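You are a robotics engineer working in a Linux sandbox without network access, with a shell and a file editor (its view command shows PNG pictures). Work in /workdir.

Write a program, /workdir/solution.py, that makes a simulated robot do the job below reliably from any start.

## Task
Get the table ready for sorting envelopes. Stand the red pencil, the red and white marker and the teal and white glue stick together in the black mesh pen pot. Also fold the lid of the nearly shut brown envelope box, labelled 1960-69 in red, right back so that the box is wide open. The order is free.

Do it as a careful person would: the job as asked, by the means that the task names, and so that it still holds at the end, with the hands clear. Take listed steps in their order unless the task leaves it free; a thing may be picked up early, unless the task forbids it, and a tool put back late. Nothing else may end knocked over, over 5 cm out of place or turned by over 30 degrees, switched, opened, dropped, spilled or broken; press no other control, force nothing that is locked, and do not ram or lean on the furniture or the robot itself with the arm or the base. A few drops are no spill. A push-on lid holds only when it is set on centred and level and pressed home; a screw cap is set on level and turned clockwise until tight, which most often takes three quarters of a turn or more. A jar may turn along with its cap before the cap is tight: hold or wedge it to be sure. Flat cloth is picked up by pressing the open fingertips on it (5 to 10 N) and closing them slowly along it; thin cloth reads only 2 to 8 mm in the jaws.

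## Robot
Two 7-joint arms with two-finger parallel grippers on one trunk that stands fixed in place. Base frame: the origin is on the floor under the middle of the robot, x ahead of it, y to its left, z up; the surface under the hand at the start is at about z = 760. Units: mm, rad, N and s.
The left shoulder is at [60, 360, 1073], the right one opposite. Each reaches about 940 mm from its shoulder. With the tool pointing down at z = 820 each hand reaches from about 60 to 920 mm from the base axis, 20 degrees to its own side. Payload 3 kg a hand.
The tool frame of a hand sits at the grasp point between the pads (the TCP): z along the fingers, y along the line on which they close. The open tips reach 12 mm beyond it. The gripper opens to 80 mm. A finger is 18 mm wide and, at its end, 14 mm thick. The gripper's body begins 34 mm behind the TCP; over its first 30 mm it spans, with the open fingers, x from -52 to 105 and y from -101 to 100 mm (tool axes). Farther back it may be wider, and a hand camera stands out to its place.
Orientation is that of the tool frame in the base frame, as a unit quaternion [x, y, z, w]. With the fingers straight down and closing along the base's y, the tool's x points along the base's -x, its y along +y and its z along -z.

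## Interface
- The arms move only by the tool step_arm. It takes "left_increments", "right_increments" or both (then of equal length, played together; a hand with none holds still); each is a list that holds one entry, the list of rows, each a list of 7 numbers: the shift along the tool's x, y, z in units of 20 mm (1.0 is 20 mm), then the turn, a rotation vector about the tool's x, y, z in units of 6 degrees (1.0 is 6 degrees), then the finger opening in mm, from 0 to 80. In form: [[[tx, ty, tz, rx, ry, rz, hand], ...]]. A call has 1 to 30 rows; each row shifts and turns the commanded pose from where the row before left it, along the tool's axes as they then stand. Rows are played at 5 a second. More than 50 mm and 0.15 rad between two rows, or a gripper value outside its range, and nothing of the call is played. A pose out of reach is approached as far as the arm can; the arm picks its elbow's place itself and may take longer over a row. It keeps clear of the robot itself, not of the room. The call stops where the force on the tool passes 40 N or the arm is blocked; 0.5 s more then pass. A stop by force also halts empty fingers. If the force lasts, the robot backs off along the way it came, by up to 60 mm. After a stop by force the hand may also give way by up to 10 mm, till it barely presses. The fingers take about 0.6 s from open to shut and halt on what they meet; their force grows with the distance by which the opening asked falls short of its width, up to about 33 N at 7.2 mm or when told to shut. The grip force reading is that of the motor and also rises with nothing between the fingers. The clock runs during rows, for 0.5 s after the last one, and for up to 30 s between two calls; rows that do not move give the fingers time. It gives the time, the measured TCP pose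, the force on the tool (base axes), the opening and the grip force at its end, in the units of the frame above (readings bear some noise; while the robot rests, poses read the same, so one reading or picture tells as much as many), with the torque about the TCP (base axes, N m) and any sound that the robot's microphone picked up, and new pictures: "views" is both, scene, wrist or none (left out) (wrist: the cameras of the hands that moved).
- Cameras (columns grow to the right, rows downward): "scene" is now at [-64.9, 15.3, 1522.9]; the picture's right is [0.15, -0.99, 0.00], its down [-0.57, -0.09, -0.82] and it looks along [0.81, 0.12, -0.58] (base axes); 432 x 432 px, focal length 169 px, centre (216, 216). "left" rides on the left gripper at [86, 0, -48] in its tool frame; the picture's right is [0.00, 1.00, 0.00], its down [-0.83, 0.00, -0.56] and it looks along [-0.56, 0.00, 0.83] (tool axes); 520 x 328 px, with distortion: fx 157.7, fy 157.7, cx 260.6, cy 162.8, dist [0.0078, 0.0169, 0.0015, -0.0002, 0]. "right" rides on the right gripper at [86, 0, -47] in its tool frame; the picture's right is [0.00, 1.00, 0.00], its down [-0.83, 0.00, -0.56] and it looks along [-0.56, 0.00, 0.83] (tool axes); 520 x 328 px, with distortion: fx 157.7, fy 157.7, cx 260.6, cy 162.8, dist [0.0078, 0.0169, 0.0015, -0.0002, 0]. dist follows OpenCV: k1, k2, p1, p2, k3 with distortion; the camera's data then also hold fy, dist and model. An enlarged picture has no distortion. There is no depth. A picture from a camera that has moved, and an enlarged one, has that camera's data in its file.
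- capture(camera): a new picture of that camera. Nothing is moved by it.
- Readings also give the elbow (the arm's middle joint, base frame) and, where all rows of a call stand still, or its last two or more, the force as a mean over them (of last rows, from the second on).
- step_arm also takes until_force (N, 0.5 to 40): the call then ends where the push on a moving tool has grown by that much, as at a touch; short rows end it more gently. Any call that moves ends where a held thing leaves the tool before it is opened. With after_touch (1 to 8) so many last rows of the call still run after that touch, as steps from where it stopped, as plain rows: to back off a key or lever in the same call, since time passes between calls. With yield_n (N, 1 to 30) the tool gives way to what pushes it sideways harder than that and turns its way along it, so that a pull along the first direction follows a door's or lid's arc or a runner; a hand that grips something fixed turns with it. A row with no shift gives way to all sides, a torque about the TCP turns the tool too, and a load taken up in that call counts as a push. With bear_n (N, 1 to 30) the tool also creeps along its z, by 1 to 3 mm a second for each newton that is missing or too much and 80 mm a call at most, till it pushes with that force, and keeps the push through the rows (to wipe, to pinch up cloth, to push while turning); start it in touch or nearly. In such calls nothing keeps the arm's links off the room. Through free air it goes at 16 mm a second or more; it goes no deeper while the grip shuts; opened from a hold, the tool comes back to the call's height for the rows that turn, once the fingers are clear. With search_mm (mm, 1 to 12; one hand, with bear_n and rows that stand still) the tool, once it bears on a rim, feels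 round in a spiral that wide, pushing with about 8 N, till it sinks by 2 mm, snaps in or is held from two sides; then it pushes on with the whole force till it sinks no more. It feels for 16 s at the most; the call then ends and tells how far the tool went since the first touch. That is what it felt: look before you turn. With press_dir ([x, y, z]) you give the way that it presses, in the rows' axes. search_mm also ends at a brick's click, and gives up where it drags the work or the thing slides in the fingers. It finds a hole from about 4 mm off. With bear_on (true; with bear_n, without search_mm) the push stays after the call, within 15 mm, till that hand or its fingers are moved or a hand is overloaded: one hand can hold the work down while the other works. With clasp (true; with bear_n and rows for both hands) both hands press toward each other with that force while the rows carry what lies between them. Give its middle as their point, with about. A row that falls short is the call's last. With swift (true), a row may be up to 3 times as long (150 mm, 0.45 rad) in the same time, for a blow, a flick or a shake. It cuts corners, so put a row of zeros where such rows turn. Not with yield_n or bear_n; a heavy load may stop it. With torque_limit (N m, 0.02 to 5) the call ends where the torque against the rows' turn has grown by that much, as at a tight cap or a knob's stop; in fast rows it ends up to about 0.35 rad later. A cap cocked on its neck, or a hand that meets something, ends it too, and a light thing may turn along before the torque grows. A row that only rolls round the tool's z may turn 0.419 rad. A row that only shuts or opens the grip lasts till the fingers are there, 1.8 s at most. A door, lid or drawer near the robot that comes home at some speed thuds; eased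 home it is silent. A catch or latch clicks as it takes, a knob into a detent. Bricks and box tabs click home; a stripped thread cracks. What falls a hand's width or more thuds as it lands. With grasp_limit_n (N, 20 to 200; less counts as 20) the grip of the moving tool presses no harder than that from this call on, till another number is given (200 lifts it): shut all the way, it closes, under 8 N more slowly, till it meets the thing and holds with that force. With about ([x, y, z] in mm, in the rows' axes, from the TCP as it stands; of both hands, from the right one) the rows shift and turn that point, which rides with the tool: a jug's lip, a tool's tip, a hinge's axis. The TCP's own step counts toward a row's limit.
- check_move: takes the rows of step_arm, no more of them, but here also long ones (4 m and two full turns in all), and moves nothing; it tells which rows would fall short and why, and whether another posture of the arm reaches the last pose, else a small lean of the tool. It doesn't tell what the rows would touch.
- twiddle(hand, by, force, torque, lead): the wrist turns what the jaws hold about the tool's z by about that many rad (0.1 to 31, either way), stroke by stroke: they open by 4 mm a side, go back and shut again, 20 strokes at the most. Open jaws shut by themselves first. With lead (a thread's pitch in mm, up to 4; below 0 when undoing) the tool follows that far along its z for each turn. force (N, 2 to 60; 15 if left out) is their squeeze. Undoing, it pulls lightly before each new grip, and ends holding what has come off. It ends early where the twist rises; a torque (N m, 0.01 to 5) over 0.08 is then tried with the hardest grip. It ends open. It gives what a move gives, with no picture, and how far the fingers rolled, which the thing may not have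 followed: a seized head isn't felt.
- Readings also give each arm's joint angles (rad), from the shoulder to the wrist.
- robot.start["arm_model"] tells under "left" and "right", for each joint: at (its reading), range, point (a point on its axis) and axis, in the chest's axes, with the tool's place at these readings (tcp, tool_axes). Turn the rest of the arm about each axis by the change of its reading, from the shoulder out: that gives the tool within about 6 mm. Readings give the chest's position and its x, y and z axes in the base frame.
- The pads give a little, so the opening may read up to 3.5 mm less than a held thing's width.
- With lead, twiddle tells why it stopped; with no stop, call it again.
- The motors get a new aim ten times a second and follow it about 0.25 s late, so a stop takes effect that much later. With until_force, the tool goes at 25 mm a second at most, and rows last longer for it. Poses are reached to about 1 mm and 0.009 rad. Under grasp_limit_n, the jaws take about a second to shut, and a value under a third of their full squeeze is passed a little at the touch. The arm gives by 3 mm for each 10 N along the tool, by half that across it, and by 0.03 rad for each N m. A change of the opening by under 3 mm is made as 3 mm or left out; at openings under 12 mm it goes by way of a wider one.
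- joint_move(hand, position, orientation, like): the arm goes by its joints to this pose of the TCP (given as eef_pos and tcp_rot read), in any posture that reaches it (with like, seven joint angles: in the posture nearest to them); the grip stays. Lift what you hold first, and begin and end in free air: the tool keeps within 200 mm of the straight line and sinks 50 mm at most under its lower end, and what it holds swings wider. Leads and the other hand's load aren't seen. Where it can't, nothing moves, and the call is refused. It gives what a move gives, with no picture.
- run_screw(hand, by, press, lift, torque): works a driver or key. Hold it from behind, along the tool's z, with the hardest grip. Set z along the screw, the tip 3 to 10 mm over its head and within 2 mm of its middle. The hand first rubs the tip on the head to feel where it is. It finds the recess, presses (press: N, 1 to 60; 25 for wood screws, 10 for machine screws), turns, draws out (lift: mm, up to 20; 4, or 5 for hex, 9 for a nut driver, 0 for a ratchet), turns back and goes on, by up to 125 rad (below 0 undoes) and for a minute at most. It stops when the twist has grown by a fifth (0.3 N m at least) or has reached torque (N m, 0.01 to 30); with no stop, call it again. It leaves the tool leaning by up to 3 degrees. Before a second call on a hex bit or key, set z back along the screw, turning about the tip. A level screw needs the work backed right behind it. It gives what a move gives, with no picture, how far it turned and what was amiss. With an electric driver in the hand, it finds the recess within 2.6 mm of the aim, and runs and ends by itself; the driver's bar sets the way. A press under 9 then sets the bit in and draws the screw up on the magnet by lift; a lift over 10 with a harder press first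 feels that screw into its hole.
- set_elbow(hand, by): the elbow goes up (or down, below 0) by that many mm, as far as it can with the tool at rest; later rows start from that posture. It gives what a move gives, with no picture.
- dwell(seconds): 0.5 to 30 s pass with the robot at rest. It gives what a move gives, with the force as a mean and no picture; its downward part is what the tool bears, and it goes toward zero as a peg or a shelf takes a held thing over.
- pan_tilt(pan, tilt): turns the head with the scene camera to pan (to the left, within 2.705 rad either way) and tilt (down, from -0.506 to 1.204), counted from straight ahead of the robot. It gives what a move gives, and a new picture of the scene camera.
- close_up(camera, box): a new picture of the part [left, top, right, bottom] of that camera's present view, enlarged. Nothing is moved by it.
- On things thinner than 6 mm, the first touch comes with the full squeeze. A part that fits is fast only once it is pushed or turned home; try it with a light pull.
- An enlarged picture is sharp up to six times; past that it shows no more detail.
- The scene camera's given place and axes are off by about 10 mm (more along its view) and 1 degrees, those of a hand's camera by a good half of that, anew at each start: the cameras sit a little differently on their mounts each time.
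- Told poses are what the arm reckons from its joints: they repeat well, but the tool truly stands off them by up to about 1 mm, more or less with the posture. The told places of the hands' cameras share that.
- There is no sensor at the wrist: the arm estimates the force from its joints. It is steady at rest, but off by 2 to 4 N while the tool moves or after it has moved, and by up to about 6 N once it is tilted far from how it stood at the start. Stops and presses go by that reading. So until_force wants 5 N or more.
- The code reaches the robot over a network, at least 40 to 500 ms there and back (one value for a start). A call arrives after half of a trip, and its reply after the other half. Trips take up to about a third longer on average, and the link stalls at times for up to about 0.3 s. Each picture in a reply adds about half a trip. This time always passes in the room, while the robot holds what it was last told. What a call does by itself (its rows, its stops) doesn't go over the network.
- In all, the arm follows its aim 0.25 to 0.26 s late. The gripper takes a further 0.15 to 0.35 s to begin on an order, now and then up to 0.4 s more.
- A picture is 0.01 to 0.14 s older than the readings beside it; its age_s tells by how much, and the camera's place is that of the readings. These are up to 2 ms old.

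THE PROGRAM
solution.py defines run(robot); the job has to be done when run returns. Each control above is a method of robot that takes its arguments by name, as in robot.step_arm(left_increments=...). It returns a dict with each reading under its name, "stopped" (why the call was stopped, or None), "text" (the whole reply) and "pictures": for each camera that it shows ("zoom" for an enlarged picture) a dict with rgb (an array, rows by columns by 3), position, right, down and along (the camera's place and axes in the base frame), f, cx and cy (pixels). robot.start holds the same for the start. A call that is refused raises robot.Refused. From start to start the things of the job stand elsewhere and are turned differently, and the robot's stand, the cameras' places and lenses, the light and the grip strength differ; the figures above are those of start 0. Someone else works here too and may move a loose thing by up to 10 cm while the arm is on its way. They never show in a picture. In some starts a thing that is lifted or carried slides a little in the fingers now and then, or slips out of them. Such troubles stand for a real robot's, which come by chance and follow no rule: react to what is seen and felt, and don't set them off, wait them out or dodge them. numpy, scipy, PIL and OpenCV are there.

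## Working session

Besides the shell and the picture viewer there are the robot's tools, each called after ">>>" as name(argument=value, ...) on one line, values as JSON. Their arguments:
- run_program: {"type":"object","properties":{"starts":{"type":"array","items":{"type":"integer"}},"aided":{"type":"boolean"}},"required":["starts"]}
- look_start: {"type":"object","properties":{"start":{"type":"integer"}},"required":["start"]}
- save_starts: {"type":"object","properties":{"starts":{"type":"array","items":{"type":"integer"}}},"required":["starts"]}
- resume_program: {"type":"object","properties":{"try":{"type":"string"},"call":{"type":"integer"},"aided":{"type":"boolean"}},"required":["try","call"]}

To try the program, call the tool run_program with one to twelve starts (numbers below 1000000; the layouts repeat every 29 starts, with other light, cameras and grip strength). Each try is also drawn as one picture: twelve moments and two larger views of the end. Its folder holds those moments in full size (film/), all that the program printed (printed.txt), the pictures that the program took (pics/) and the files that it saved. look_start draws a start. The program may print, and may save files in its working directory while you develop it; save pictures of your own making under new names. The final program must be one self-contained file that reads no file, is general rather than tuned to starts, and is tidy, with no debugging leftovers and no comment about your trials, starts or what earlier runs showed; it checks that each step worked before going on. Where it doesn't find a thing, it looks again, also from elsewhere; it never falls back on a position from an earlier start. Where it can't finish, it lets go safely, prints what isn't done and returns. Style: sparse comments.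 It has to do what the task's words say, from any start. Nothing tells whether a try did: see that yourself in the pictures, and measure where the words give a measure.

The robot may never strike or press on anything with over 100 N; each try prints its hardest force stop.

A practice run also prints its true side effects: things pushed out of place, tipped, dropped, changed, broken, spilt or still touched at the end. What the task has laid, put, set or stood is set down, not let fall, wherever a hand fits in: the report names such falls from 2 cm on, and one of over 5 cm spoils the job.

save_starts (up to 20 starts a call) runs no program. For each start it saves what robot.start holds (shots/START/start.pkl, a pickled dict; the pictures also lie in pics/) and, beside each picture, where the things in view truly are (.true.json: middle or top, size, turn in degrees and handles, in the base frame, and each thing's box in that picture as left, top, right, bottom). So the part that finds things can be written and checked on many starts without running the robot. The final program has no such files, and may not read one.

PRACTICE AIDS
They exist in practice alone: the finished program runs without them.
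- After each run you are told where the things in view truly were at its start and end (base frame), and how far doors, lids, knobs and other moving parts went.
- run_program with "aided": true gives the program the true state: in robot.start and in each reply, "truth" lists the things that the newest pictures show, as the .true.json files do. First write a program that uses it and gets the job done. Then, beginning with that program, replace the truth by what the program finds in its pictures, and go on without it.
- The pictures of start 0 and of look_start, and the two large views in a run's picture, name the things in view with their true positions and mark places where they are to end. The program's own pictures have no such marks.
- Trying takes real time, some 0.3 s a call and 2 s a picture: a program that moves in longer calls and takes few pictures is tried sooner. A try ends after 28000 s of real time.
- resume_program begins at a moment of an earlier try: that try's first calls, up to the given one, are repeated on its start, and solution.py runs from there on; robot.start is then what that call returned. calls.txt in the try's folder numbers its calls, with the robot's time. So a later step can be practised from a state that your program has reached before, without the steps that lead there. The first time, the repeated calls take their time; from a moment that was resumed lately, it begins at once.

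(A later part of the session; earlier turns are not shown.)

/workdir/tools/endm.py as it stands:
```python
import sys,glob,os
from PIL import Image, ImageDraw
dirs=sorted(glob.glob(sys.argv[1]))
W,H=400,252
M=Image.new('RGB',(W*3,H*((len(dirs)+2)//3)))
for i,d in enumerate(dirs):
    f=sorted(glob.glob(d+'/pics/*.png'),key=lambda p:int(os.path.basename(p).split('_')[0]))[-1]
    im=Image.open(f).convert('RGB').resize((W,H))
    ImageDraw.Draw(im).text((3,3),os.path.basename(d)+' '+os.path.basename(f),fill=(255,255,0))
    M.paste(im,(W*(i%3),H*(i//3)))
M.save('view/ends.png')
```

View /workdir/view/ends.png

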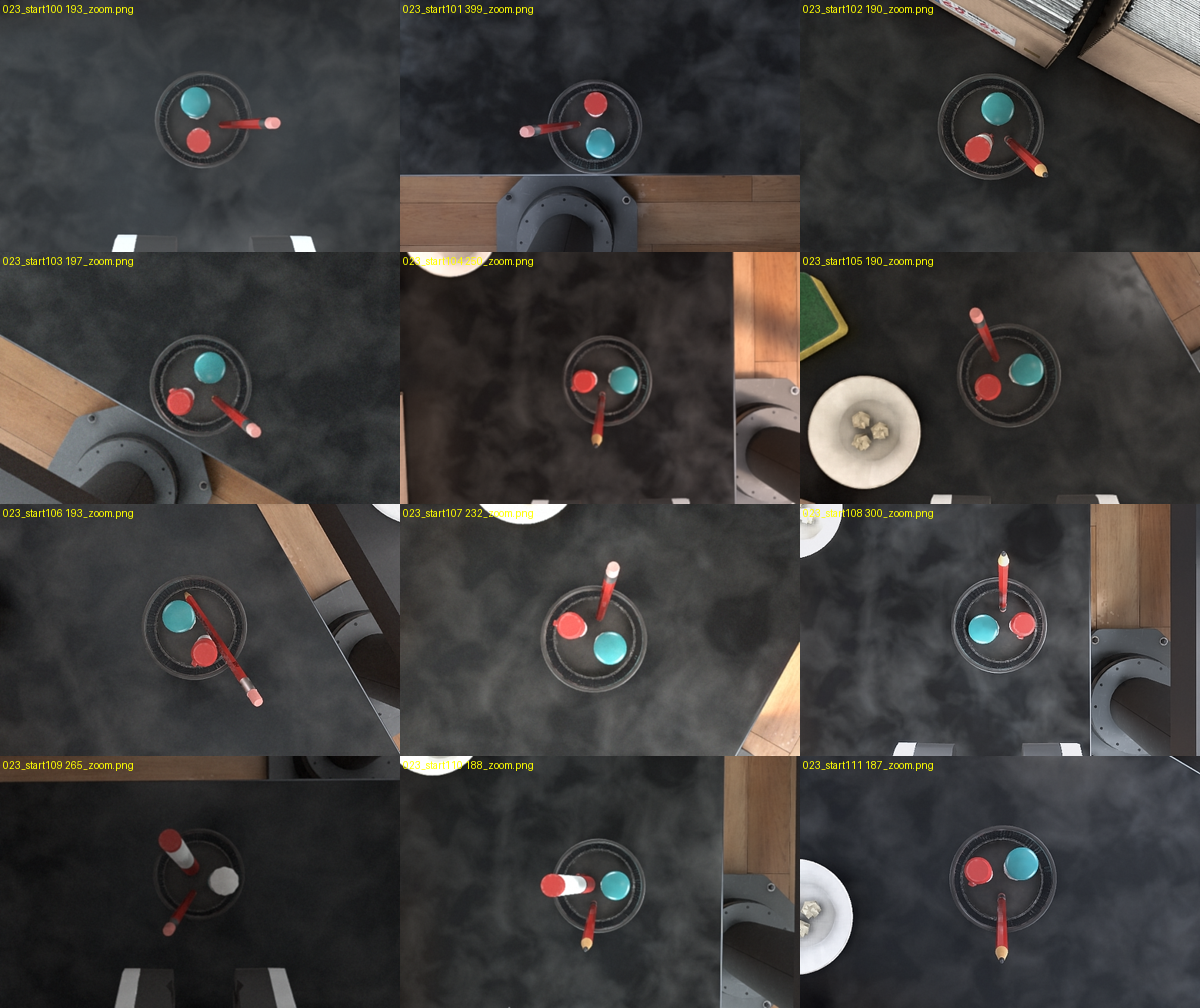

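>>> run_program(starts=[112,113,114,115,116,117,118,119,120,121,122,123], aided=false)

```text
start 112: the program ran to its end; ended at 454 s after 273 calls; force stops 0; side effects: none; picture: runs/024_start112/film.png
truly, at the start (base frame, mm): glue stick middle [579.0, 298.0, 808.0], turned -178.0 degrees; pen pot middle [477.0, -84.0, 809.0], turned -138.0 degrees; marker pen middle [617.0, -65.0, 769.0], turned -94.0 degrees; pencil middle [594.0, 33.0, 764.0], turned 6.0 degrees; sixties envelope box lid middle [889.0, 35.0, 907.0], turned to 18.2 degrees (shut 0.0, open 178.0)
truly, at the end (base frame, mm): glue stick middle [492.0, -97.0, 812.0], turned -178.0 degrees; pen pot middle [477.0, -86.0, 809.0], turned -139.0 degrees; marker pen middle [480.0, -71.0, 831.0], turned 154.0 degrees; pencil middle [450.0, -100.0, 849.0], turned -146.0 degrees; sixties envelope box lid middle [890.0, 254.0, 894.0], turned to 180.1 degrees (shut 0.0, open 178.0)
truly, parts that move: sixties envelope box lid turns from 0 (shut) to 178 (open) degrees: 18.2 at the start, 18.2 to 180.1 on the way, 180.1 at the end
the right arm: stopped in row 4 (right hand): the held thing left the tool
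the left arm: stopped in row 12 (left hand): the held thing left the tool
the left arm: stopped in row 5 (left hand): the held thing left the tool
Done.

start 113: the program ran to its end; ended at 311 s after 163 calls; force stops 0; side effects: none; picture: runs/024_start113/film.png
truly, at the start (base frame, mm): glue stick middle [507.0, 100.0, 808.0], turned 9.0 degrees; pen pot middle [402.0, -514.0, 809.0], turned -33.0 degrees; marker pen middle [356.0, -151.0, 769.0], turned -110.0 degrees; pencil middle [483.0, -174.0, 764.0], turned 118.0 degrees; sixties envelope box lid middle [789.0, -15.0, 907.0], turned to 18.2 degrees (shut 0.0, open 178.0); first-day cover stack middle [645.0, -188.0, 820.0], turned -88.0 degrees; first-day cover stack middle [656.0, -188.0, 820.0], turned -88.0 degrees; first-day cover stack middle [670.0, -187.0, 820.0], turned -88.0 degrees; first-day cover stack middle [686.0, -187.0, 820.0], turned -88.0 degrees
truly, at the end (base frame, mm): glue stick middle [390.0, -507.0, 812.0], turned 174.0 degrees; pen pot middle [402.0, -514.0, 809.0], turned -33.0 degrees; marker pen middle [411.0, -531.0, 831.0], turned 101.0 degrees; pencil middle [430.0, -499.0, 849.0], turned 25.0 degrees; sixties envelope box lid middle [790.0, 204.0, 894.0], turned to 180.1 degrees (shut 0.0, open 178.0)
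truly, parts that move: sixties envelope box lid turns from 0 (shut) to 178 (open) degrees: 18.2 at the start, 18.2 to 180.1 on the way, 180.1 at the end
Done.

start 114: the program ran to its end; ended at 300 s after 156 calls; force stops 0; side effects: none; picture: runs/024_start114/film.png
truly, at the start (base frame, mm): glue stick middle [393.0, -8.0, 808.0], turned -129.0 degrees; pen pot middle [383.0, -407.0, 809.0], turned 22.0 degrees; marker pen middle [442.0, -69.0, 769.0], turned 82.0 degrees; pencil middle [573.0, -18.0, 764.0], turned -174.0 degrees; sixties envelope box lid middle [889.0, 35.0, 907.0], turned to 18.2 degrees (shut 0.0, open 178.0)
truly, at the end (base frame, mm): glue stick middle [368.0, -402.0, 812.0], turned -144.0 degrees; pen pot middle [383.0, -407.0, 809.0], turned 22.0 degrees; marker pen middle [398.0, -408.0, 831.0], turned 119.0 degrees; pencil middle [379.0, -438.0, 849.0], turned -93.0 degrees; sixties envelope box lid middle [890.0, 254.0, 894.0], turned to 180.1 degrees (shut 0.0, open 178.0)
truly, parts that move: sixties envelope box lid turns from 0 (shut) to 178 (open) degrees: 18.2 at the start, 18.2 to 180.1 on the way, 180.1 at the end
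Done.

start 115: the program ran to its end; ended at 310 s after 186 calls; force stops 0; side effects: none; picture: runs/024_start115/film.png
truly, at the start (base frame, mm): glue stick middle [433.0, 94.0, 808.0], turned 154.0 degrees; pen pot middle [494.0, -225.0, 809.0], turned 94.0 degrees; marker pen middle [428.0, -58.0, 769.0], turned 74.0 degrees; pencil middle [339.0, -54.0, 764.0], turned 64.0 degrees; sixties envelope box lid middle [839.0, -15.0, 907.0], turned to 18.2 degrees (shut 0.0, open 178.0); first-day cover stack middle [652.0, 322.0, 820.0], turned -91.0 degrees; first-day cover stack middle [665.0, 322.0, 820.0], turned -91.0 degrees; first-day cover stack middle [679.0, 322.0, 820.0], turned -91.0 degrees; first-day cover stack middle [692.0, 321.0, 820.0], turned -91.0 degrees; first-day cover stack middle [705.0, 321.0, 820.0], turned -91.0 degrees; first-day cover stack middle [720.0, 321.0, 820.0], turned -91.0 degrees; first-day cover stack middle [734.0, 321.0, 820.0], turned -91.0 degrees; first-day cover stack middle [745.0, 321.0, 820.0], turned -91.0 degrees
truly, at the end (base frame, mm): glue stick middle [479.0, -225.0, 812.0], turned 154.0 degrees; pen pot middle [494.0, -225.0, 809.0], turned 95.0 degrees; marker pen middle [516.0, -226.0, 831.0], turned 139.0 degrees; pencil middle [499.0, -256.0, 849.0], turned -81.0 degrees; sixties envelope box lid middle [840.0, 204.0, 894.0], turned to 180.1 degrees (shut 0.0, open 178.0)
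truly, parts that move: sixties envelope box lid turns from 0 (shut) to 178 (open) degrees: 18.2 at the start, 18.2 to 180.1 on the way, 180.1 at the end
the right arm: stopped in row 8 (right hand): the held thing left the tool
Done.

start 116: the program ran to its end; ended at 292 s after 172 calls; force stops 0; side effects: none; picture: runs/024_start116/film.png
truly, at the start (base frame, mm): glue stick middle [501.0, 443.0, 808.0], turned -95.0 degrees; pen pot middle [446.0, -254.0, 809.0], turned -67.0 degrees; marker pen middle [446.0, -26.0, 769.0], turned 79.0 degrees; pencil middle [419.0, 183.0, 764.0], turned 53.0 degrees; sixties envelope box lid middle [839.0, 85.0, 907.0], turned to 18.2 degrees (shut 0.0, open 178.0)
truly, at the end (base frame, mm): glue stick middle [459.0, -250.0, 812.0], turned 176.0 degrees; pen pot middle [446.0, -254.0, 809.0], turned -67.0 degrees; marker pen middle [434.0, -263.0, 831.0], turned 20.0 degrees; pencil middle [432.0, -226.0, 850.0], turned -62.0 degrees; sixties envelope box lid middle [840.0, 304.0, 894.0], turned to 180.1 degrees (shut 0.0, open 178.0)
truly, parts that move: sixties envelope box lid turns from 0 (shut) to 178 (open) degrees: 18.2 at the start, 18.2 to 180.1 on the way, 180.1 at the end
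Done.

start 117: the program ran to its end; ended at 267 s after 161 calls; force stops 0; side effects: none; picture: runs/024_start117/film.png
truly, at the start (base frame, mm): glue stick middle [475.0, 67.0, 808.0], turned -133.0 degrees; pen pot middle [383.0, -217.0, 809.0], turned 98.0 degrees; marker pen middle [433.0, -65.0, 769.0], turned -97.0 degrees; pencil middle [584.0, 64.0, 764.0], turned -56.0 degrees; sixties envelope box lid middle [839.0, 35.0, 907.0], turned to 18.2 degrees (shut 0.0, open 178.0)
truly, at the end (base frame, mm): glue stick middle [369.0, -217.0, 812.0], turned -134.0 degrees; pen pot middle [383.0, -217.0, 809.0], turned 98.0 degrees; marker pen middle [401.0, -217.0, 831.0], turned 133.0 degrees; pencil middle [388.0, -248.0, 849.0], turned 104.0 degrees; sixties envelope box lid middle [840.0, 254.0, 894.0], turned to 180.1 degrees (shut 0.0, open 178.0)
truly, parts that move: sixties envelope box lid turns from 0 (shut) to 178 (open) degrees: 18.2 at the start, 18.2 to 180.1 on the way, 180.1 at the end
Done.

start 118: the program ran to its end; ended at 311 s after 169 calls; force stops 0; side effects: none; picture: runs/024_start118/film.png
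truly, at the start (base frame, mm): glue stick middle [544.0, 91.0, 808.0], turned -1.0 degrees; pen pot middle [425.0, -132.0, 809.0], turned -92.0 degrees; marker pen middle [347.0, 4.0, 769.0], turned 53.0 degrees; pencil middle [582.0, -168.0, 764.0], turned -77.0 degrees; sixties envelope box lid middle [839.0, 35.0, 907.0], turned to 18.2 degrees (shut 0.0, open 178.0); first-day cover stack middle [695.0, -138.0, 820.0], turned -88.0 degrees; first-day cover stack middle [706.0, -138.0, 820.0], turned -88.0 degrees
truly, at the end (base frame, mm): glue stick middle [444.0, -140.0, 812.0], turned -4.0 degrees; pen pot middle [426.0, -131.0, 809.0], turned -92.0 degrees; marker pen middle [424.0, -112.0, 831.0], turned 123.0 degrees; pencil middle [400.0, -149.0, 849.0], turned -146.0 degrees; sixties envelope box lid middle [840.0, 254.0, 894.0], turned to 180.1 degrees (shut 0.0, open 178.0)
truly, parts that move: sixties envelope box lid turns from 0 (shut) to 178 (open) degrees: 18.2 at the start, 18.2 to 180.1 on the way, 180.1 at the end
Done.

start 119: the program ran to its end; ended at 403 s after 229 calls; force stops 0; side effects: none; picture: runs/024_start119/film.png
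truly, at the start (base frame, mm): glue stick middle [524.0, -20.0, 808.0], turned -86.0 degrees; pen pot middle [306.0, -219.0, 809.0], turned -149.0 degrees; marker pen middle [381.0, -50.0, 769.0], turned -81.0 degrees; pencil middle [385.0, 119.0, 764.0], turned 71.0 degrees; sixties envelope box lid middle [789.0, 35.0, 907.0], turned to 18.2 degrees (shut 0.0, open 178.0); first-day cover stack middle [629.0, 372.0, 820.0], turned -91.0 degrees; first-day cover stack middle [642.0, 371.0, 820.0], turned -91.0 degrees; first-day cover stack middle [615.0, 372.0, 820.0], turned -91.0 degrees; first-day cover stack middle [655.0, 371.0, 820.0], turned -91.0 degrees; first-day cover stack middle [602.0, 372.0, 820.0], turned -91.0 degrees; first-day cover stack middle [670.0, 371.0, 820.0], turned -91.0 degrees; first-day cover stack middle [684.0, 371.0, 820.0], turned -91.0 degrees; first-day cover stack middle [695.0, 371.0, 820.0], turned -91.0 degrees; first-day cover stack middle [707.0, 371.0, 820.0], turned -91.0 degrees; first-day cover stack middle [720.0, 371.0, 820.0], turned -91.0 degrees; first-day cover stack middle [735.0, 371.0, 820.0], turned -91.0 degrees
truly, at the end (base frame, mm): glue stick middle [322.0, -223.0, 812.0], turned -87.0 degrees; pen pot middle [306.0, -219.0, 809.0], turned -149.0 degrees; marker pen middle [296.0, -207.0, 831.0], turned 159.0 degrees; pencil middle [287.0, -244.0, 849.0], turned 55.0 degrees; sixties envelope box lid middle [790.0, 254.0, 894.0], turned to 180.1 degrees (shut 0.0, open 178.0)
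truly, parts that move: sixties envelope box lid turns from 0 (shut) to 178 (open) degrees: 18.2 at the start, 18.2 to 180.1 on the way, 180.1 at the end
the marker is not where it was
the left arm: stopped in row 6 (left hand): the held thing left the tool
the right arm: stopped in row 4 (right hand): the held thing left the tool
Done.

start 120: the program ran to its end; ended at 331 s after 170 calls; force stops 0; side effects: none; picture: runs/024_start120/film.png
truly, at the start (base frame, mm): glue stick middle [385.0, 439.0, 808.0], turned -38.0 degrees; pen pot middle [379.0, -338.0, 809.0], turned -20.0 degrees; marker pen middle [452.0, 32.0, 769.0], turned 109.0 degrees; pencil middle [469.0, 245.0, 764.0], turned 12.0 degrees; sixties envelope box lid middle [889.0, 85.0, 907.0], turned to 18.2 degrees (shut 0.0, open 178.0)
truly, at the end (base frame, mm): glue stick middle [393.0, -336.0, 812.0], turned -37.0 degrees; pen pot middle [379.0, -338.0, 809.0], turned -20.0 degrees; marker pen middle [361.0, -340.0, 831.0], turned 177.0 degrees; pencil middle [375.0, -369.0, 849.0], turned 79.0 degrees; sixties envelope box lid middle [890.0, 304.0, 894.0], turned to 180.1 degrees (shut 0.0, open 178.0)
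truly, parts that move: sixties envelope box lid turns from 0 (shut) to 178 (open) degrees: 18.2 at the start, 18.2 to 180.1 on the way, 180.1 at the end
Done.

start 121: the program ran to its end; ended at 296 s after 159 calls; force stops 0; side effects: none; picture: runs/024_start121/film.png
truly, at the start (base frame, mm): glue stick middle [306.0, 228.0, 808.0], turned -54.0 degrees; pen pot middle [379.0, -289.0, 809.0], turned -110.0 degrees; marker pen middle [579.0, -132.0, 769.0], turned 48.0 degrees; pencil middle [512.0, 34.0, 764.0], turned -77.0 degrees; sixties envelope box lid middle [839.0, -65.0, 907.0], turned to 18.2 degrees (shut 0.0, open 178.0); first-day cover stack middle [695.0, -238.0, 820.0], turned -88.0 degrees; first-day cover stack middle [706.0, -238.0, 820.0], turned -88.0 degrees; first-day cover stack middle [721.0, -237.0, 820.0], turned -88.0 degrees; first-day cover stack middle [736.0, -237.0, 820.0], turned -88.0 degrees; first-day cover stack middle [749.0, -236.0, 820.0], turned -88.0 degrees; first-day cover stack middle [652.0, 272.0, 820.0], turned -91.0 degrees; first-day cover stack middle [665.0, 272.0, 820.0], turned -91.0 degrees; first-day cover stack middle [761.0, -236.0, 820.0], turned -88.0 degrees; first-day cover stack middle [679.0, 272.0, 820.0], turned -91.0 degrees; first-day cover stack middle [692.0, 272.0, 820.0], turned -91.0 degrees; first-day cover stack middle [775.0, -236.0, 820.0], turned -88.0 degrees
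truly, at the end (base frame, mm): glue stick middle [365.0, -287.0, 812.0], turned -53.0 degrees; pen pot middle [379.0, -288.0, 809.0], turned -110.0 degrees; marker pen middle [398.0, -288.0, 831.0], turned -140.0 degrees; pencil middle [384.0, -319.0, 849.0], turned 99.0 degrees; sixties envelope box lid middle [840.0, 154.0, 894.0], turned to 180.1 degrees (shut 0.0, open 178.0)
truly, parts that move: sixties envelope box lid turns from 0 (shut) to 178 (open) degrees: 18.2 at the start, 18.2 to 180.1 on the way, 180.1 at the end
Done.

start 122: the program ran to its end; ended at 342 s after 159 calls; force stops 0; side effects: none; picture: runs/024_start122/film.png
truly, at the start (base frame, mm): glue stick middle [554.0, 262.0, 808.0], turned -106.0 degrees; pen pot middle [480.0, -180.0, 809.0], turned 110.0 degrees; marker pen middle [376.0, -60.0, 769.0], turned 90.0 degrees; pencil middle [494.0, -47.0, 764.0], turned -41.0 degrees; sixties envelope box lid middle [839.0, 35.0, 907.0], turned to 18.2 degrees (shut 0.0, open 178.0); first-day cover stack middle [695.0, -138.0, 820.0], turned -88.0 degrees; first-day cover stack middle [706.0, -138.0, 820.0], turned -88.0 degrees; first-day cover stack middle [720.0, -137.0, 820.0], turned -88.0 degrees; first-day cover stack middle [736.0, -137.0, 820.0], turned -88.0 degrees; first-day cover stack middle [749.0, -137.0, 820.0], turned -88.0 degrees; first-day cover stack middle [761.0, -136.0, 820.0], turned -88.0 degrees
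truly, at the end (base frame, mm): glue stick middle [494.0, -185.0, 812.0], turned -106.0 degrees; pen pot middle [480.0, -180.0, 809.0], turned 110.0 degrees; marker pen middle [471.0, -171.0, 831.0], turned 154.0 degrees; pencil middle [467.0, -208.0, 849.0], turned 59.0 degrees; sixties envelope box lid middle [840.0, 254.0, 894.0], turned to 180.1 degrees (shut 0.0, open 178.0)
truly, parts that move: sixties envelope box lid turns from 0 (shut) to 178 (open) degrees: 18.2 at the start, 18.2 to 180.1 on the way, 180.1 at the end
Done.

start 123: the program ran to its end; ended at 344 s after 190 calls; force stops 0; side effects: none; picture: runs/024_start123/film.png
truly, at the start (base frame, mm): glue stick middle [412.0, 250.0, 808.0], turned -100.0 degrees; pen pot middle [329.0, -203.0, 809.0], turned -136.0 degrees; marker pen middle [394.0, 3.0, 769.0], turned 96.0 degrees; pencil middle [323.0, 154.0, 764.0], turned 77.0 degrees; sixties envelope box lid middle [789.0, 35.0, 907.0], turned to 18.2 degrees (shut 0.0, open 178.0); first-day cover stack middle [602.0, 372.0, 820.0], turned -91.0 degrees; first-day cover stack middle [615.0, 372.0, 820.0], turned -91.0 degrees; first-day cover stack middle [629.0, 372.0, 820.0], turned -91.0 degrees; first-day cover stack middle [642.0, 372.0, 820.0], turned -91.0 degrees; first-day cover stack middle [655.0, 371.0, 820.0], turned -91.0 degrees; first-day cover stack middle [670.0, 371.0, 820.0], turned -91.0 degrees; first-day cover stack middle [684.0, 371.0, 820.0], turned -91.0 degrees; first-day cover stack middle [695.0, 371.0, 820.0], turned -91.0 degrees; first-day cover stack middle [707.0, 371.0, 820.0], turned -91.0 degrees; first-day cover stack middle [720.0, 371.0, 820.0], turned -91.0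 degrees; first-day cover stack middle [735.0, 371.0, 820.0], turned -91.0 degrees
truly, at the end (base frame, mm): glue stick middle [319.0, -212.0, 812.0], turned -91.0 degrees; pen pot middle [329.0, -203.0, 809.0], turned -136.0 degrees; marker pen middle [348.0, -192.0, 831.0], turned -31.0 degrees; pencil middle [321.0, -173.0, 849.0], turned -74.0 degrees; sixties envelope box lid middle [790.0, 254.0, 894.0], turned to 180.1 degrees (shut 0.0, open 178.0)
truly, parts that move: sixties envelope box lid turns from 0 (shut) to 178 (open) degrees: 18.2 at the start, 18.2 to 180.1 on the way, 180.1 at the end
the glue stick has slid in the fingers and needs a new grasp
Done.
```

>>> run_program(starts=[124,125,126,127,128,1000,20011,300022,404033,550044,777055,999066], aided=false)

```text
start 124: the program ran to its end; ended at 381 s after 217 calls; force stops 0; side effects: none; picture: runs/025_start124/film.png
truly, at the start (base frame, mm): glue stick middle [406.0, 148.0, 808.0], turned 130.0 degrees; pen pot middle [331.0, -189.0, 809.0], turned -1.0 degrees; marker pen middle [317.0, -47.0, 769.0], turned 162.0 degrees; pencil middle [527.0, -171.0, 764.0], turned -137.0 degrees; sixties envelope box lid middle [789.0, 35.0, 907.0], turned to 18.2 degrees (shut 0.0, open 178.0)
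truly, at the end (base frame, mm): glue stick middle [320.0, -201.0, 812.0], turned 130.0 degrees; pen pot middle [331.0, -189.0, 809.0], turned -1.0 degrees; marker pen middle [350.0, -187.0, 831.0], turned 169.0 degrees; pencil middle [328.0, -158.0, 849.0], turned 103.0 degrees; sixties envelope box lid middle [790.0, 254.0, 894.0], turned to 180.1 degrees (shut 0.0, open 178.0)
truly, parts that move: sixties envelope box lid turns from 0 (shut) to 178 (open) degrees: 18.2 at the start, 18.2 to 180.1 on the way, 180.1 at the end
the right arm: stopped in row 6 (right hand): the held thing left the tool
the right arm: stopped in row 18 (right hand): the held thing left the tool
Done.

start 125: the program ran to its end; ended at 313 s after 169 calls; force stops 0; side effects: none; picture: runs/025_start125/film.png
truly, at the start (base frame, mm): glue stick middle [523.0, 163.0, 808.0], turned 106.0 degrees; pen pot middle [558.0, -220.0, 809.0], turned 104.0 degrees; marker pen middle [590.0, -19.0, 769.0], turned -43.0 degrees; pencil middle [571.0, 214.0, 764.0], turned 89.0 degrees; sixties envelope box lid middle [889.0, 85.0, 907.0], turned to 18.2 degrees (shut 0.0, open 178.0); first-day cover stack middle [702.0, 422.0, 820.0], turned -91.0 degrees; first-day cover stack middle [715.0, 422.0, 820.0], turned -91.0 degrees; first-day cover stack middle [729.0, 422.0, 820.0], turned -91.0 degrees
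truly, at the end (base frame, mm): glue stick middle [543.0, -222.0, 812.0], turned 106.0 degrees; pen pot middle [558.0, -220.0, 809.0], turned 104.0 degrees; marker pen middle [575.0, -222.0, 831.0], turned 117.0 degrees; pencil middle [569.0, -249.0, 849.0], turned 106.0 degrees; sixties envelope box lid middle [890.0, 304.0, 894.0], turned to 180.1 degrees (shut 0.0, open 178.0)
truly, parts that move: sixties envelope box lid turns from 0 (shut) to 178 (open) degrees: 18.2 at the start, 18.2 to 180.1 on the way, 180.1 at the end
Done.

start 126: the program ran to its end; ended at 289 s after 160 calls; force stops 0; side effects: none; picture: runs/025_start126/film.png
truly, at the start (base frame, mm): glue stick middle [514.0, 233.0, 808.0], turned -68.0 degrees; pen pot middle [553.0, -245.0, 809.0], turned -136.0 degrees; marker pen middle [346.0, -19.0, 769.0], turned 140.0 degrees; pencil middle [569.0, 49.0, 764.0], turned 49.0 degrees; sixties envelope box lid middle [839.0, 35.0, 907.0], turned to 18.2 degrees (shut 0.0, open 178.0); first-day cover stack middle [695.0, -138.0, 820.0], turned -88.0 degrees; first-day cover stack middle [706.0, -138.0, 820.0], turned -88.0 degrees; first-day cover stack middle [720.0, -137.0, 820.0], turned -88.0 degrees; first-day cover stack middle [736.0, -137.0, 820.0], turned -88.0 degrees; first-day cover stack middle [749.0, -137.0, 820.0], turned -88.0 degrees; first-day cover stack middle [761.0, -136.0, 820.0], turned -88.0 degrees; first-day cover stack middle [775.0, -136.0, 820.0], turned -88.0 degrees; first-day cover stack middle [652.0, 372.0, 820.0], turned -91.0 degrees; first-day cover stack middle [788.0, -136.0, 820.0], turned -88.0 degrees; first-day cover middle [794.0, -135.0, 821.0], turned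 -88.0 degrees; first-day cover stack middle [665.0, 372.0, 820.0], turned -91.0 degrees
truly, at the end (base frame, mm): glue stick middle [539.0, -246.0, 812.0], turned -68.0 degrees; pen pot middle [553.0, -245.0, 809.0], turned -136.0 degrees; marker pen middle [567.0, -244.0, 831.0], turned 42.0 degrees; pencil middle [555.0, -276.0, 849.0], turned 103.0 degrees; sixties envelope box lid middle [840.0, 254.0, 894.0], turned to 180.1 degrees (shut 0.0, open 178.0)
truly, parts that move: sixties envelope box lid turns from 0 (shut) to 178 (open) degrees: 18.2 at the start, 18.2 to 180.1 on the way, 180.1 at the end
Done.

start 127: the program ran to its end; ended at 288 s after 164 calls; force stops 0; side effects: none; picture: runs/025_start127/film.png
truly, at the start (base frame, mm): glue stick middle [372.0, 192.0, 808.0], turned -170.0 degrees; pen pot middle [527.0, -438.0, 809.0], turned 85.0 degrees; marker pen middle [387.0, -86.0, 769.0], turned 102.0 degrees; pencil middle [419.0, 171.0, 764.0], turned 83.0 degrees; sixties envelope box lid middle [889.0, 35.0, 907.0], turned to 18.2 degrees (shut 0.0, open 178.0)
truly, at the end (base frame, mm): glue stick middle [513.0, -435.0, 812.0], turned 175.0 degrees; pen pot middle [527.0, -438.0, 809.0], turned 85.0 degrees; marker pen middle [547.0, -437.0, 831.0], turned 124.0 degrees; pencil middle [533.0, -468.0, 849.0], turned 104.0 degrees; sixties envelope box lid middle [890.0, 254.0, 894.0], turned to 180.1 degrees (shut 0.0, open 178.0)
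truly, parts that move: sixties envelope box lid turns from 0 (shut) to 178 (open) degrees: 18.2 at the start, 18.2 to 180.1 on the way, 180.1 at the end; seventies envelope box lid turns from 0 (shut) to 178 (open) degrees: 212 at the start, 212 to 212 on the way, 212 at the end
Done.

start 128: the program ran to its end; ended at 297 s after 172 calls; force stops 0; side effects: none; picture: runs/025_start128/film.png
truly, at the start (base frame, mm): glue stick middle [375.0, 351.0, 808.0], turned 149.0 degrees; pen pot middle [296.0, 6.0, 809.0], turned -145.0 degrees; marker pen middle [507.0, -19.0, 769.0], turned -75.0 degrees; pencil middle [474.0, 185.0, 764.0], turned 51.0 degrees; sixties envelope box lid middle [789.0, 85.0, 907.0], turned to 18.2 degrees (shut 0.0, open 178.0); first-day cover stack middle [645.0, -88.0, 820.0], turned -88.0 degrees; first-day cover stack middle [656.0, -88.0, 820.0], turned -88.0 degrees; first-day cover stack middle [670.0, -87.0, 820.0], turned -88.0 degrees; first-day cover stack middle [686.0, -87.0, 820.0], turned -88.0 degrees; first-day cover stack middle [699.0, -87.0, 820.0], turned -88.0 degrees; first-day cover stack middle [711.0, -86.0, 820.0], turned -88.0 degrees; first-day cover stack middle [725.0, -86.0, 820.0], turned -88.0 degrees; first-day cover stack middle [738.0, -86.0, 820.0], turned -88.0 degrees; first-day cover middle [744.0, -85.0, 821.0], turned -88.0 degrees; first-day cover stack middle [752.0, -85.0, 820.0], turned -88.0 degrees; first-day cover stack middle [765.0, -85.0, 821.0], turned -88.0 degrees
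truly, at the end (base frame, mm): glue stick middle [281.0, 6.0, 812.0], turned 149.0 degrees; pen pot middle [296.0, 6.0, 809.0], turned -145.0 degrees; marker pen middle [314.0, 7.0, 831.0], turned 132.0 degrees; pencil middle [306.0, -22.0, 848.0], turned 112.0 degrees; sixties envelope box lid middle [790.0, 304.0, 894.0], turned to 180.1 degrees (shut 0.0, open 178.0)
truly, parts that move: sixties envelope box lid turns from 0 (shut) to 178 (open) degrees: 18.2 at the start, 18.2 to 180.1 on the way, 180.1 at the end; seventies envelope box lid turns from 0 (shut) to 178 (open) degrees: 212 at the start, 212 to 212 on the way, 212 at the end
Done.

start 1000: the program ran to its end; ended at 295 s after 165 calls; force stops 0; side effects: none; picture: runs/025_start1000/film.png
truly, at the start (base frame, mm): glue stick middle [551.0, 115.0, 808.0], turned 102.0 degrees; pen pot middle [348.0, -92.0, 809.0], turned -178.0 degrees; marker pen middle [529.0, -43.0, 769.0], turned -90.0 degrees; pencil middle [358.0, 180.0, 764.0], turned -39.0 degrees; sixties envelope box lid middle [839.0, 35.0, 907.0], turned to 18.2 degrees (shut 0.0, open 178.0); first-day cover stack middle [652.0, 372.0, 820.0], turned -91.0 degrees; first-day cover stack middle [665.0, 372.0, 820.0], turned -91.0 degrees; first-day cover stack middle [679.0, 372.0, 820.0], turned -91.0 degrees; first-day cover stack middle [692.0, 371.0, 820.0], turned -91.0 degrees; first-day cover stack middle [705.0, 371.0, 820.0], turned -91.0 degrees; first-day cover stack middle [720.0, 371.0, 820.0], turned -91.0 degrees; first-day cover stack middle [734.0, 371.0, 820.0], turned -91.0 degrees; first-day cover stack middle [745.0, 371.0, 820.0], turned -91.0 degrees; first-day cover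 stack middle [757.0, 371.0, 820.0], turned -91.0 degrees; first-day cover stack middle [770.0, 371.0, 820.0], turned -91.0 degrees; first-day cover stack middle [785.0, 371.0, 820.0], turned -91.0 degrees
truly, at the end (base frame, mm): glue stick middle [363.0, -101.0, 812.0], turned 102.0 degrees; pen pot middle [348.0, -92.0, 809.0], turned -178.0 degrees; marker pen middle [344.0, -73.0, 831.0], turned 123.0 degrees; pencil middle [321.0, -109.0, 849.0], turned -131.0 degrees; sixties envelope box lid middle [840.0, 254.0, 894.0], turned to 180.1 degrees (shut 0.0, open 178.0)
truly, parts that move: sixties envelope box lid turns from 0 (shut) to 178 (open) degrees: 18.2 at the start, 18.2 to 180.1 on the way, 180.1 at the end
Done.

start 20011: the program ran to its end; ended at 275 s after 165 calls; force stops 0; side effects: none; picture: runs/025_start20011/film.png
truly, at the start (base frame, mm): glue stick middle [475.0, 67.0, 808.0], turned -133.0 degrees; pen pot middle [383.0, -217.0, 809.0], turned 98.0 degrees; marker pen middle [433.0, -65.0, 769.0], turned -97.0 degrees; pencil middle [584.0, 64.0, 764.0], turned -56.0 degrees; sixties envelope box lid middle [839.0, 35.0, 907.0], turned to 18.2 degrees (shut 0.0, open 178.0); first-day cover stack middle [652.0, 372.0, 820.0], turned -91.0 degrees; first-day cover stack middle [665.0, 372.0, 820.0], turned -91.0 degrees; first-day cover stack middle [679.0, 372.0, 820.0], turned -91.0 degrees; first-day cover stack middle [692.0, 371.0, 820.0], turned -91.0 degrees; first-day cover stack middle [705.0, 371.0, 820.0], turned -91.0 degrees; first-day cover stack middle [720.0, 371.0, 820.0], turned -91.0 degrees; first-day cover stack middle [734.0, 371.0, 820.0], turned -91.0 degrees;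 first-day cover stack middle [745.0, 371.0, 820.0], turned -91.0 degrees
truly, at the end (base frame, mm): glue stick middle [366.0, -217.0, 812.0], turned -133.0 degrees; pen pot middle [382.0, -216.0, 809.0], turned 97.0 degrees; marker pen middle [398.0, -218.0, 831.0], turned 131.0 degrees; pencil middle [385.0, -247.0, 849.0], turned 92.0 degrees; sixties envelope box lid middle [840.0, 254.0, 894.0], turned to 180.1 degrees (shut 0.0, open 178.0)
truly, parts that move: sixties envelope box lid turns from 0 (shut) to 178 (open) degrees: 18.2 at the start, 18.2 to 180.1 on the way, 180.1 at the end
Done.

start 300022: the program ran to its end; ended at 262 s after 155 calls; force stops 0; side effects: none; picture: runs/025_start300022/film.png
truly, at the start (base frame, mm): glue stick middle [493.0, 81.0, 808.0], turned 51.0 degrees; pen pot middle [493.0, -237.0, 809.0], turned -83.0 degrees; marker pen middle [430.0, -28.0, 769.0], turned 128.0 degrees; pencil middle [574.0, -56.0, 764.0], turned 127.0 degrees; sixties envelope box lid middle [889.0, 35.0, 907.0], turned to 18.2 degrees (shut 0.0, open 178.0)
truly, at the end (base frame, mm): glue stick middle [480.0, -238.0, 812.0], turned 51.0 degrees; pen pot middle [493.0, -237.0, 809.0], turned -82.0 degrees; marker pen middle [512.0, -237.0, 831.0], turned 140.0 degrees; pencil middle [498.0, -269.0, 850.0], turned -81.0 degrees; sixties envelope box lid middle [890.0, 254.0, 894.0], turned to 180.1 degrees (shut 0.0, open 178.0)
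truly, parts that move: sixties envelope box lid turns from 0 (shut) to 178 (open) degrees: 18.2 at the start, 18.2 to 180.1 on the way, 180.1 at the end
Done.

start 404033: the program ran to its end; ended at 416 s after 232 calls; force stops 0; side effects: none; picture: runs/025_start404033/film.png
truly, at the start (base frame, mm): glue stick middle [306.0, 228.0, 808.0], turned -54.0 degrees; pen pot middle [379.0, -289.0, 809.0], turned -110.0 degrees; marker pen middle [579.0, -132.0, 769.0], turned 48.0 degrees; pencil middle [512.0, 34.0, 764.0], turned -77.0 degrees; sixties envelope box lid middle [839.0, -65.0, 907.0], turned to 18.2 degrees (shut 0.0, open 178.0)
truly, at the end (base frame, mm): glue stick middle [362.0, -290.0, 812.0], turned -111.0 degrees; pen pot middle [379.0, -289.0, 809.0], turned -110.0 degrees; marker pen middle [397.0, -289.0, 831.0], turned 139.0 degrees; pencil middle [383.0, -320.0, 849.0], turned 103.0 degrees; sixties envelope box lid middle [840.0, 154.0, 894.0], turned to 180.1 degrees (shut 0.0, open 178.0)
truly, parts that move: sixties envelope box lid turns from 0 (shut) to 178 (open) degrees: 18.2 at the start, 18.2 to 180.1 on the way, 180.1 at the end
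the glue stick has slid in the fingers and needs a new grasp
Done.

start 550044: the program ran to its end; ended at 282 s after 159 calls; force stops 0; side effects: none; picture: runs/025_start550044/film.png
truly, at the start (base frame, mm): glue stick middle [475.0, 67.0, 808.0], turned -133.0 degrees; pen pot middle [383.0, -217.0, 809.0], turned 98.0 degrees; marker pen middle [433.0, -65.0, 769.0], turned -97.0 degrees; pencil middle [584.0, 64.0, 764.0], turned -56.0 degrees; sixties envelope box lid middle [839.0, 35.0, 907.0], turned to 18.2 degrees (shut 0.0, open 178.0); first-day cover stack middle [695.0, -138.0, 820.0], turned -88.0 degrees; first-day cover stack middle [706.0, -138.0, 820.0], turned -88.0 degrees; first-day cover stack middle [720.0, -137.0, 820.0], turned -88.0 degrees; first-day cover stack middle [736.0, -137.0, 820.0], turned -88.0 degrees; first-day cover stack middle [749.0, -137.0, 820.0], turned -88.0 degrees; first-day cover stack middle [761.0, -136.0, 820.0], turned -88.0 degrees; first-day cover stack middle [775.0, -136.0, 820.0], turned -88.0 degrees; first-day cover stack middle [788.0, -136.0, 820.0], turned -88.0 degrees; first-day cover middle [794.0, -135.0, 821.0], turned -88.0 degrees; first-day cover stack middle [802.0, -135.0, 820.0], turned -88.0 degrees; first-day cover stack middle [815.0, -135.0, 821.0], turned -88.0 degrees
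truly, at the end (base frame, mm): glue stick middle [369.0, -216.0, 812.0], turned -133.0 degrees; pen pot middle [383.0, -217.0, 809.0], turned 98.0 degrees; marker pen middle [401.0, -224.0, 831.0], turned 133.0 degrees; pencil middle [400.0, -191.0, 849.0], turned -117.0 degrees; sixties envelope box lid middle [840.0, 254.0, 894.0], turned to 180.1 degrees (shut 0.0, open 178.0)
truly, parts that move: sixties envelope box lid turns from 0 (shut) to 178 (open) degrees: 18.2 at the start, 18.2 to 180.1 on the way, 180.1 at the end
Done.

start 777055: the program ran to its end; ended at 309 s after 163 calls; force stops 0; side effects: none; picture: runs/025_start777055/film.png
truly, at the start (base frame, mm): glue stick middle [501.0, 443.0, 808.0], turned -95.0 degrees; pen pot middle [446.0, -254.0, 809.0], turned -67.0 degrees; marker pen middle [446.0, -26.0, 769.0], turned 79.0 degrees; pencil middle [419.0, 183.0, 764.0], turned 53.0 degrees; sixties envelope box lid middle [839.0, 85.0, 907.0], turned to 18.2 degrees (shut 0.0, open 178.0); first-day cover stack middle [652.0, 422.0, 820.0], turned -91.0 degrees; first-day cover stack middle [665.0, 422.0, 820.0], turned -91.0 degrees; first-day cover stack middle [679.0, 422.0, 820.0], turned -91.0 degrees; first-day cover stack middle [692.0, 422.0, 820.0], turned -91.0 degrees; first-day cover stack middle [705.0, 421.0, 820.0], turned -91.0 degrees; first-day cover stack middle [720.0, 421.0, 820.0], turned -91.0 degrees; first-day cover stack middle [734.0, 421.0, 820.0], turned -91.0 degrees
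truly, at the end (base frame, mm): glue stick middle [461.0, -250.0, 812.0], turned 176.0 degrees; pen pot middle [446.0, -255.0, 809.0], turned -67.0 degrees; marker pen middle [430.0, -251.0, 831.0], turned -176.0 degrees; pencil middle [443.0, -286.0, 849.0], turned 84.0 degrees; sixties envelope box lid middle [839.0, 304.0, 894.0], turned to 180.1 degrees (shut 0.0, open 178.0)
truly, parts that move: sixties envelope box lid turns from 0 (shut) to 178 (open) degrees: 18.2 at the start, 18.2 to 180.1 on the way, 180.1 at the end
Done.

start 999066: the program ran to its end; ended at 275 s after 165 calls; force stops 0; side effects: none; picture: runs/025_start999066/film.png
truly, at the start (base frame, mm): glue stick middle [584.0, 248.0, 808.0], turned 117.0 degrees; pen pot middle [349.0, -34.0, 809.0], turned 100.0 degrees; marker pen middle [455.0, -7.0, 769.0], turned 97.0 degrees; pencil middle [466.0, 162.0, 764.0], turned -35.0 degrees; sixties envelope box lid middle [839.0, 35.0, 907.0], turned to 18.2 degrees (shut 0.0, open 178.0); first-day cover stack middle [652.0, 372.0, 820.0], turned -91.0 degrees; first-day cover stack middle [665.0, 372.0, 820.0], turned -91.0 degrees; first-day cover stack middle [679.0, 372.0, 820.0], turned -91.0 degrees; first-day cover stack middle [692.0, 371.0, 820.0], turned -91.0 degrees; first-day cover stack middle [705.0, 371.0, 820.0], turned -91.0 degrees; first-day cover stack middle [720.0, 371.0, 820.0], turned -91.0 degrees; first-day cover stack middle [734.0, 371.0, 820.0], turned -91.0 degrees; first-day cover stack middle [745.0, 371.0, 820.0], turned -91.0 degrees
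truly, at the end (base frame, mm): glue stick middle [365.0, -31.0, 812.0], turned 131.0 degrees; pen pot middle [350.0, -35.0, 809.0], turned 100.0 degrees; marker pen middle [333.0, -27.0, 831.0], turned 169.0 degrees; pencil middle [337.0, -63.0, 849.0], turned 59.0 degrees; sixties envelope box lid middle [840.0, 254.0, 894.0], turned to 180.1 degrees (shut 0.0, open 178.0)
truly, parts that move: sixties envelope box lid turns from 0 (shut) to 178 (open) degrees: 18.2 at the start, 18.2 to 180.1 on the way, 180.1 at the end
Done.
```

```bash
cd /workdir; python tools/endm.py 'runs/024_start*'; cp view/ends.png view/ends24.png; python tools/endm.py 'runs/025_start*'; cp view/ends.png view/ends25.png
for d in runs/02[345]_start*; do a=$(grep -c "left the tool\|slipped out" $d/printed.txt); b=$(grep -c "has slid" $d/printed.txt); c=$(grep -c "not where" $d/printed.txt); [ $((a+b+c)) -gt 0 ] && echo $d drop=$a slid=$b moved=$c; done
cmp solution.py runs/025_start999066/solution.py && echo same; grep -n "open(\|pickle\|truth\|DEBUG\|import " solution.py; python -m pyflakes solution.py 2>&1 | head
```

```text
runs/023_start101 drop=6 slid=1 moved=0
runs/023_start104 drop=1 slid=1 moved=0
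runs/023_start108 drop=4 slid=0 moved=0
runs/023_start109 drop=3 slid=0 moved=0
runs/023_start111 drop=1 slid=0 moved=0
runs/024_start112 drop=3 slid=0 moved=0
runs/024_start115 drop=1 slid=0 moved=0
runs/024_start119 drop=2 slid=0 moved=1
runs/024_start123 drop=0 slid=1 moved=0
runs/025_start124 drop=2 slid=0 moved=0
runs/025_start404033 drop=0 slid=1 moved=0
same
2:from contextlib import suppress
3:from dataclasses import dataclass
4:from functools import cached_property, partial
5:from itertools import combinations, product
7:import cv2
8:import numpy as np
9:from scipy import ndimage
10:from scipy.optimize import least_squares
11:from scipy.signal import fftconvolve
12:from scipy.spatial.transform import Rotation
python3.13: No module named pyflakes
```

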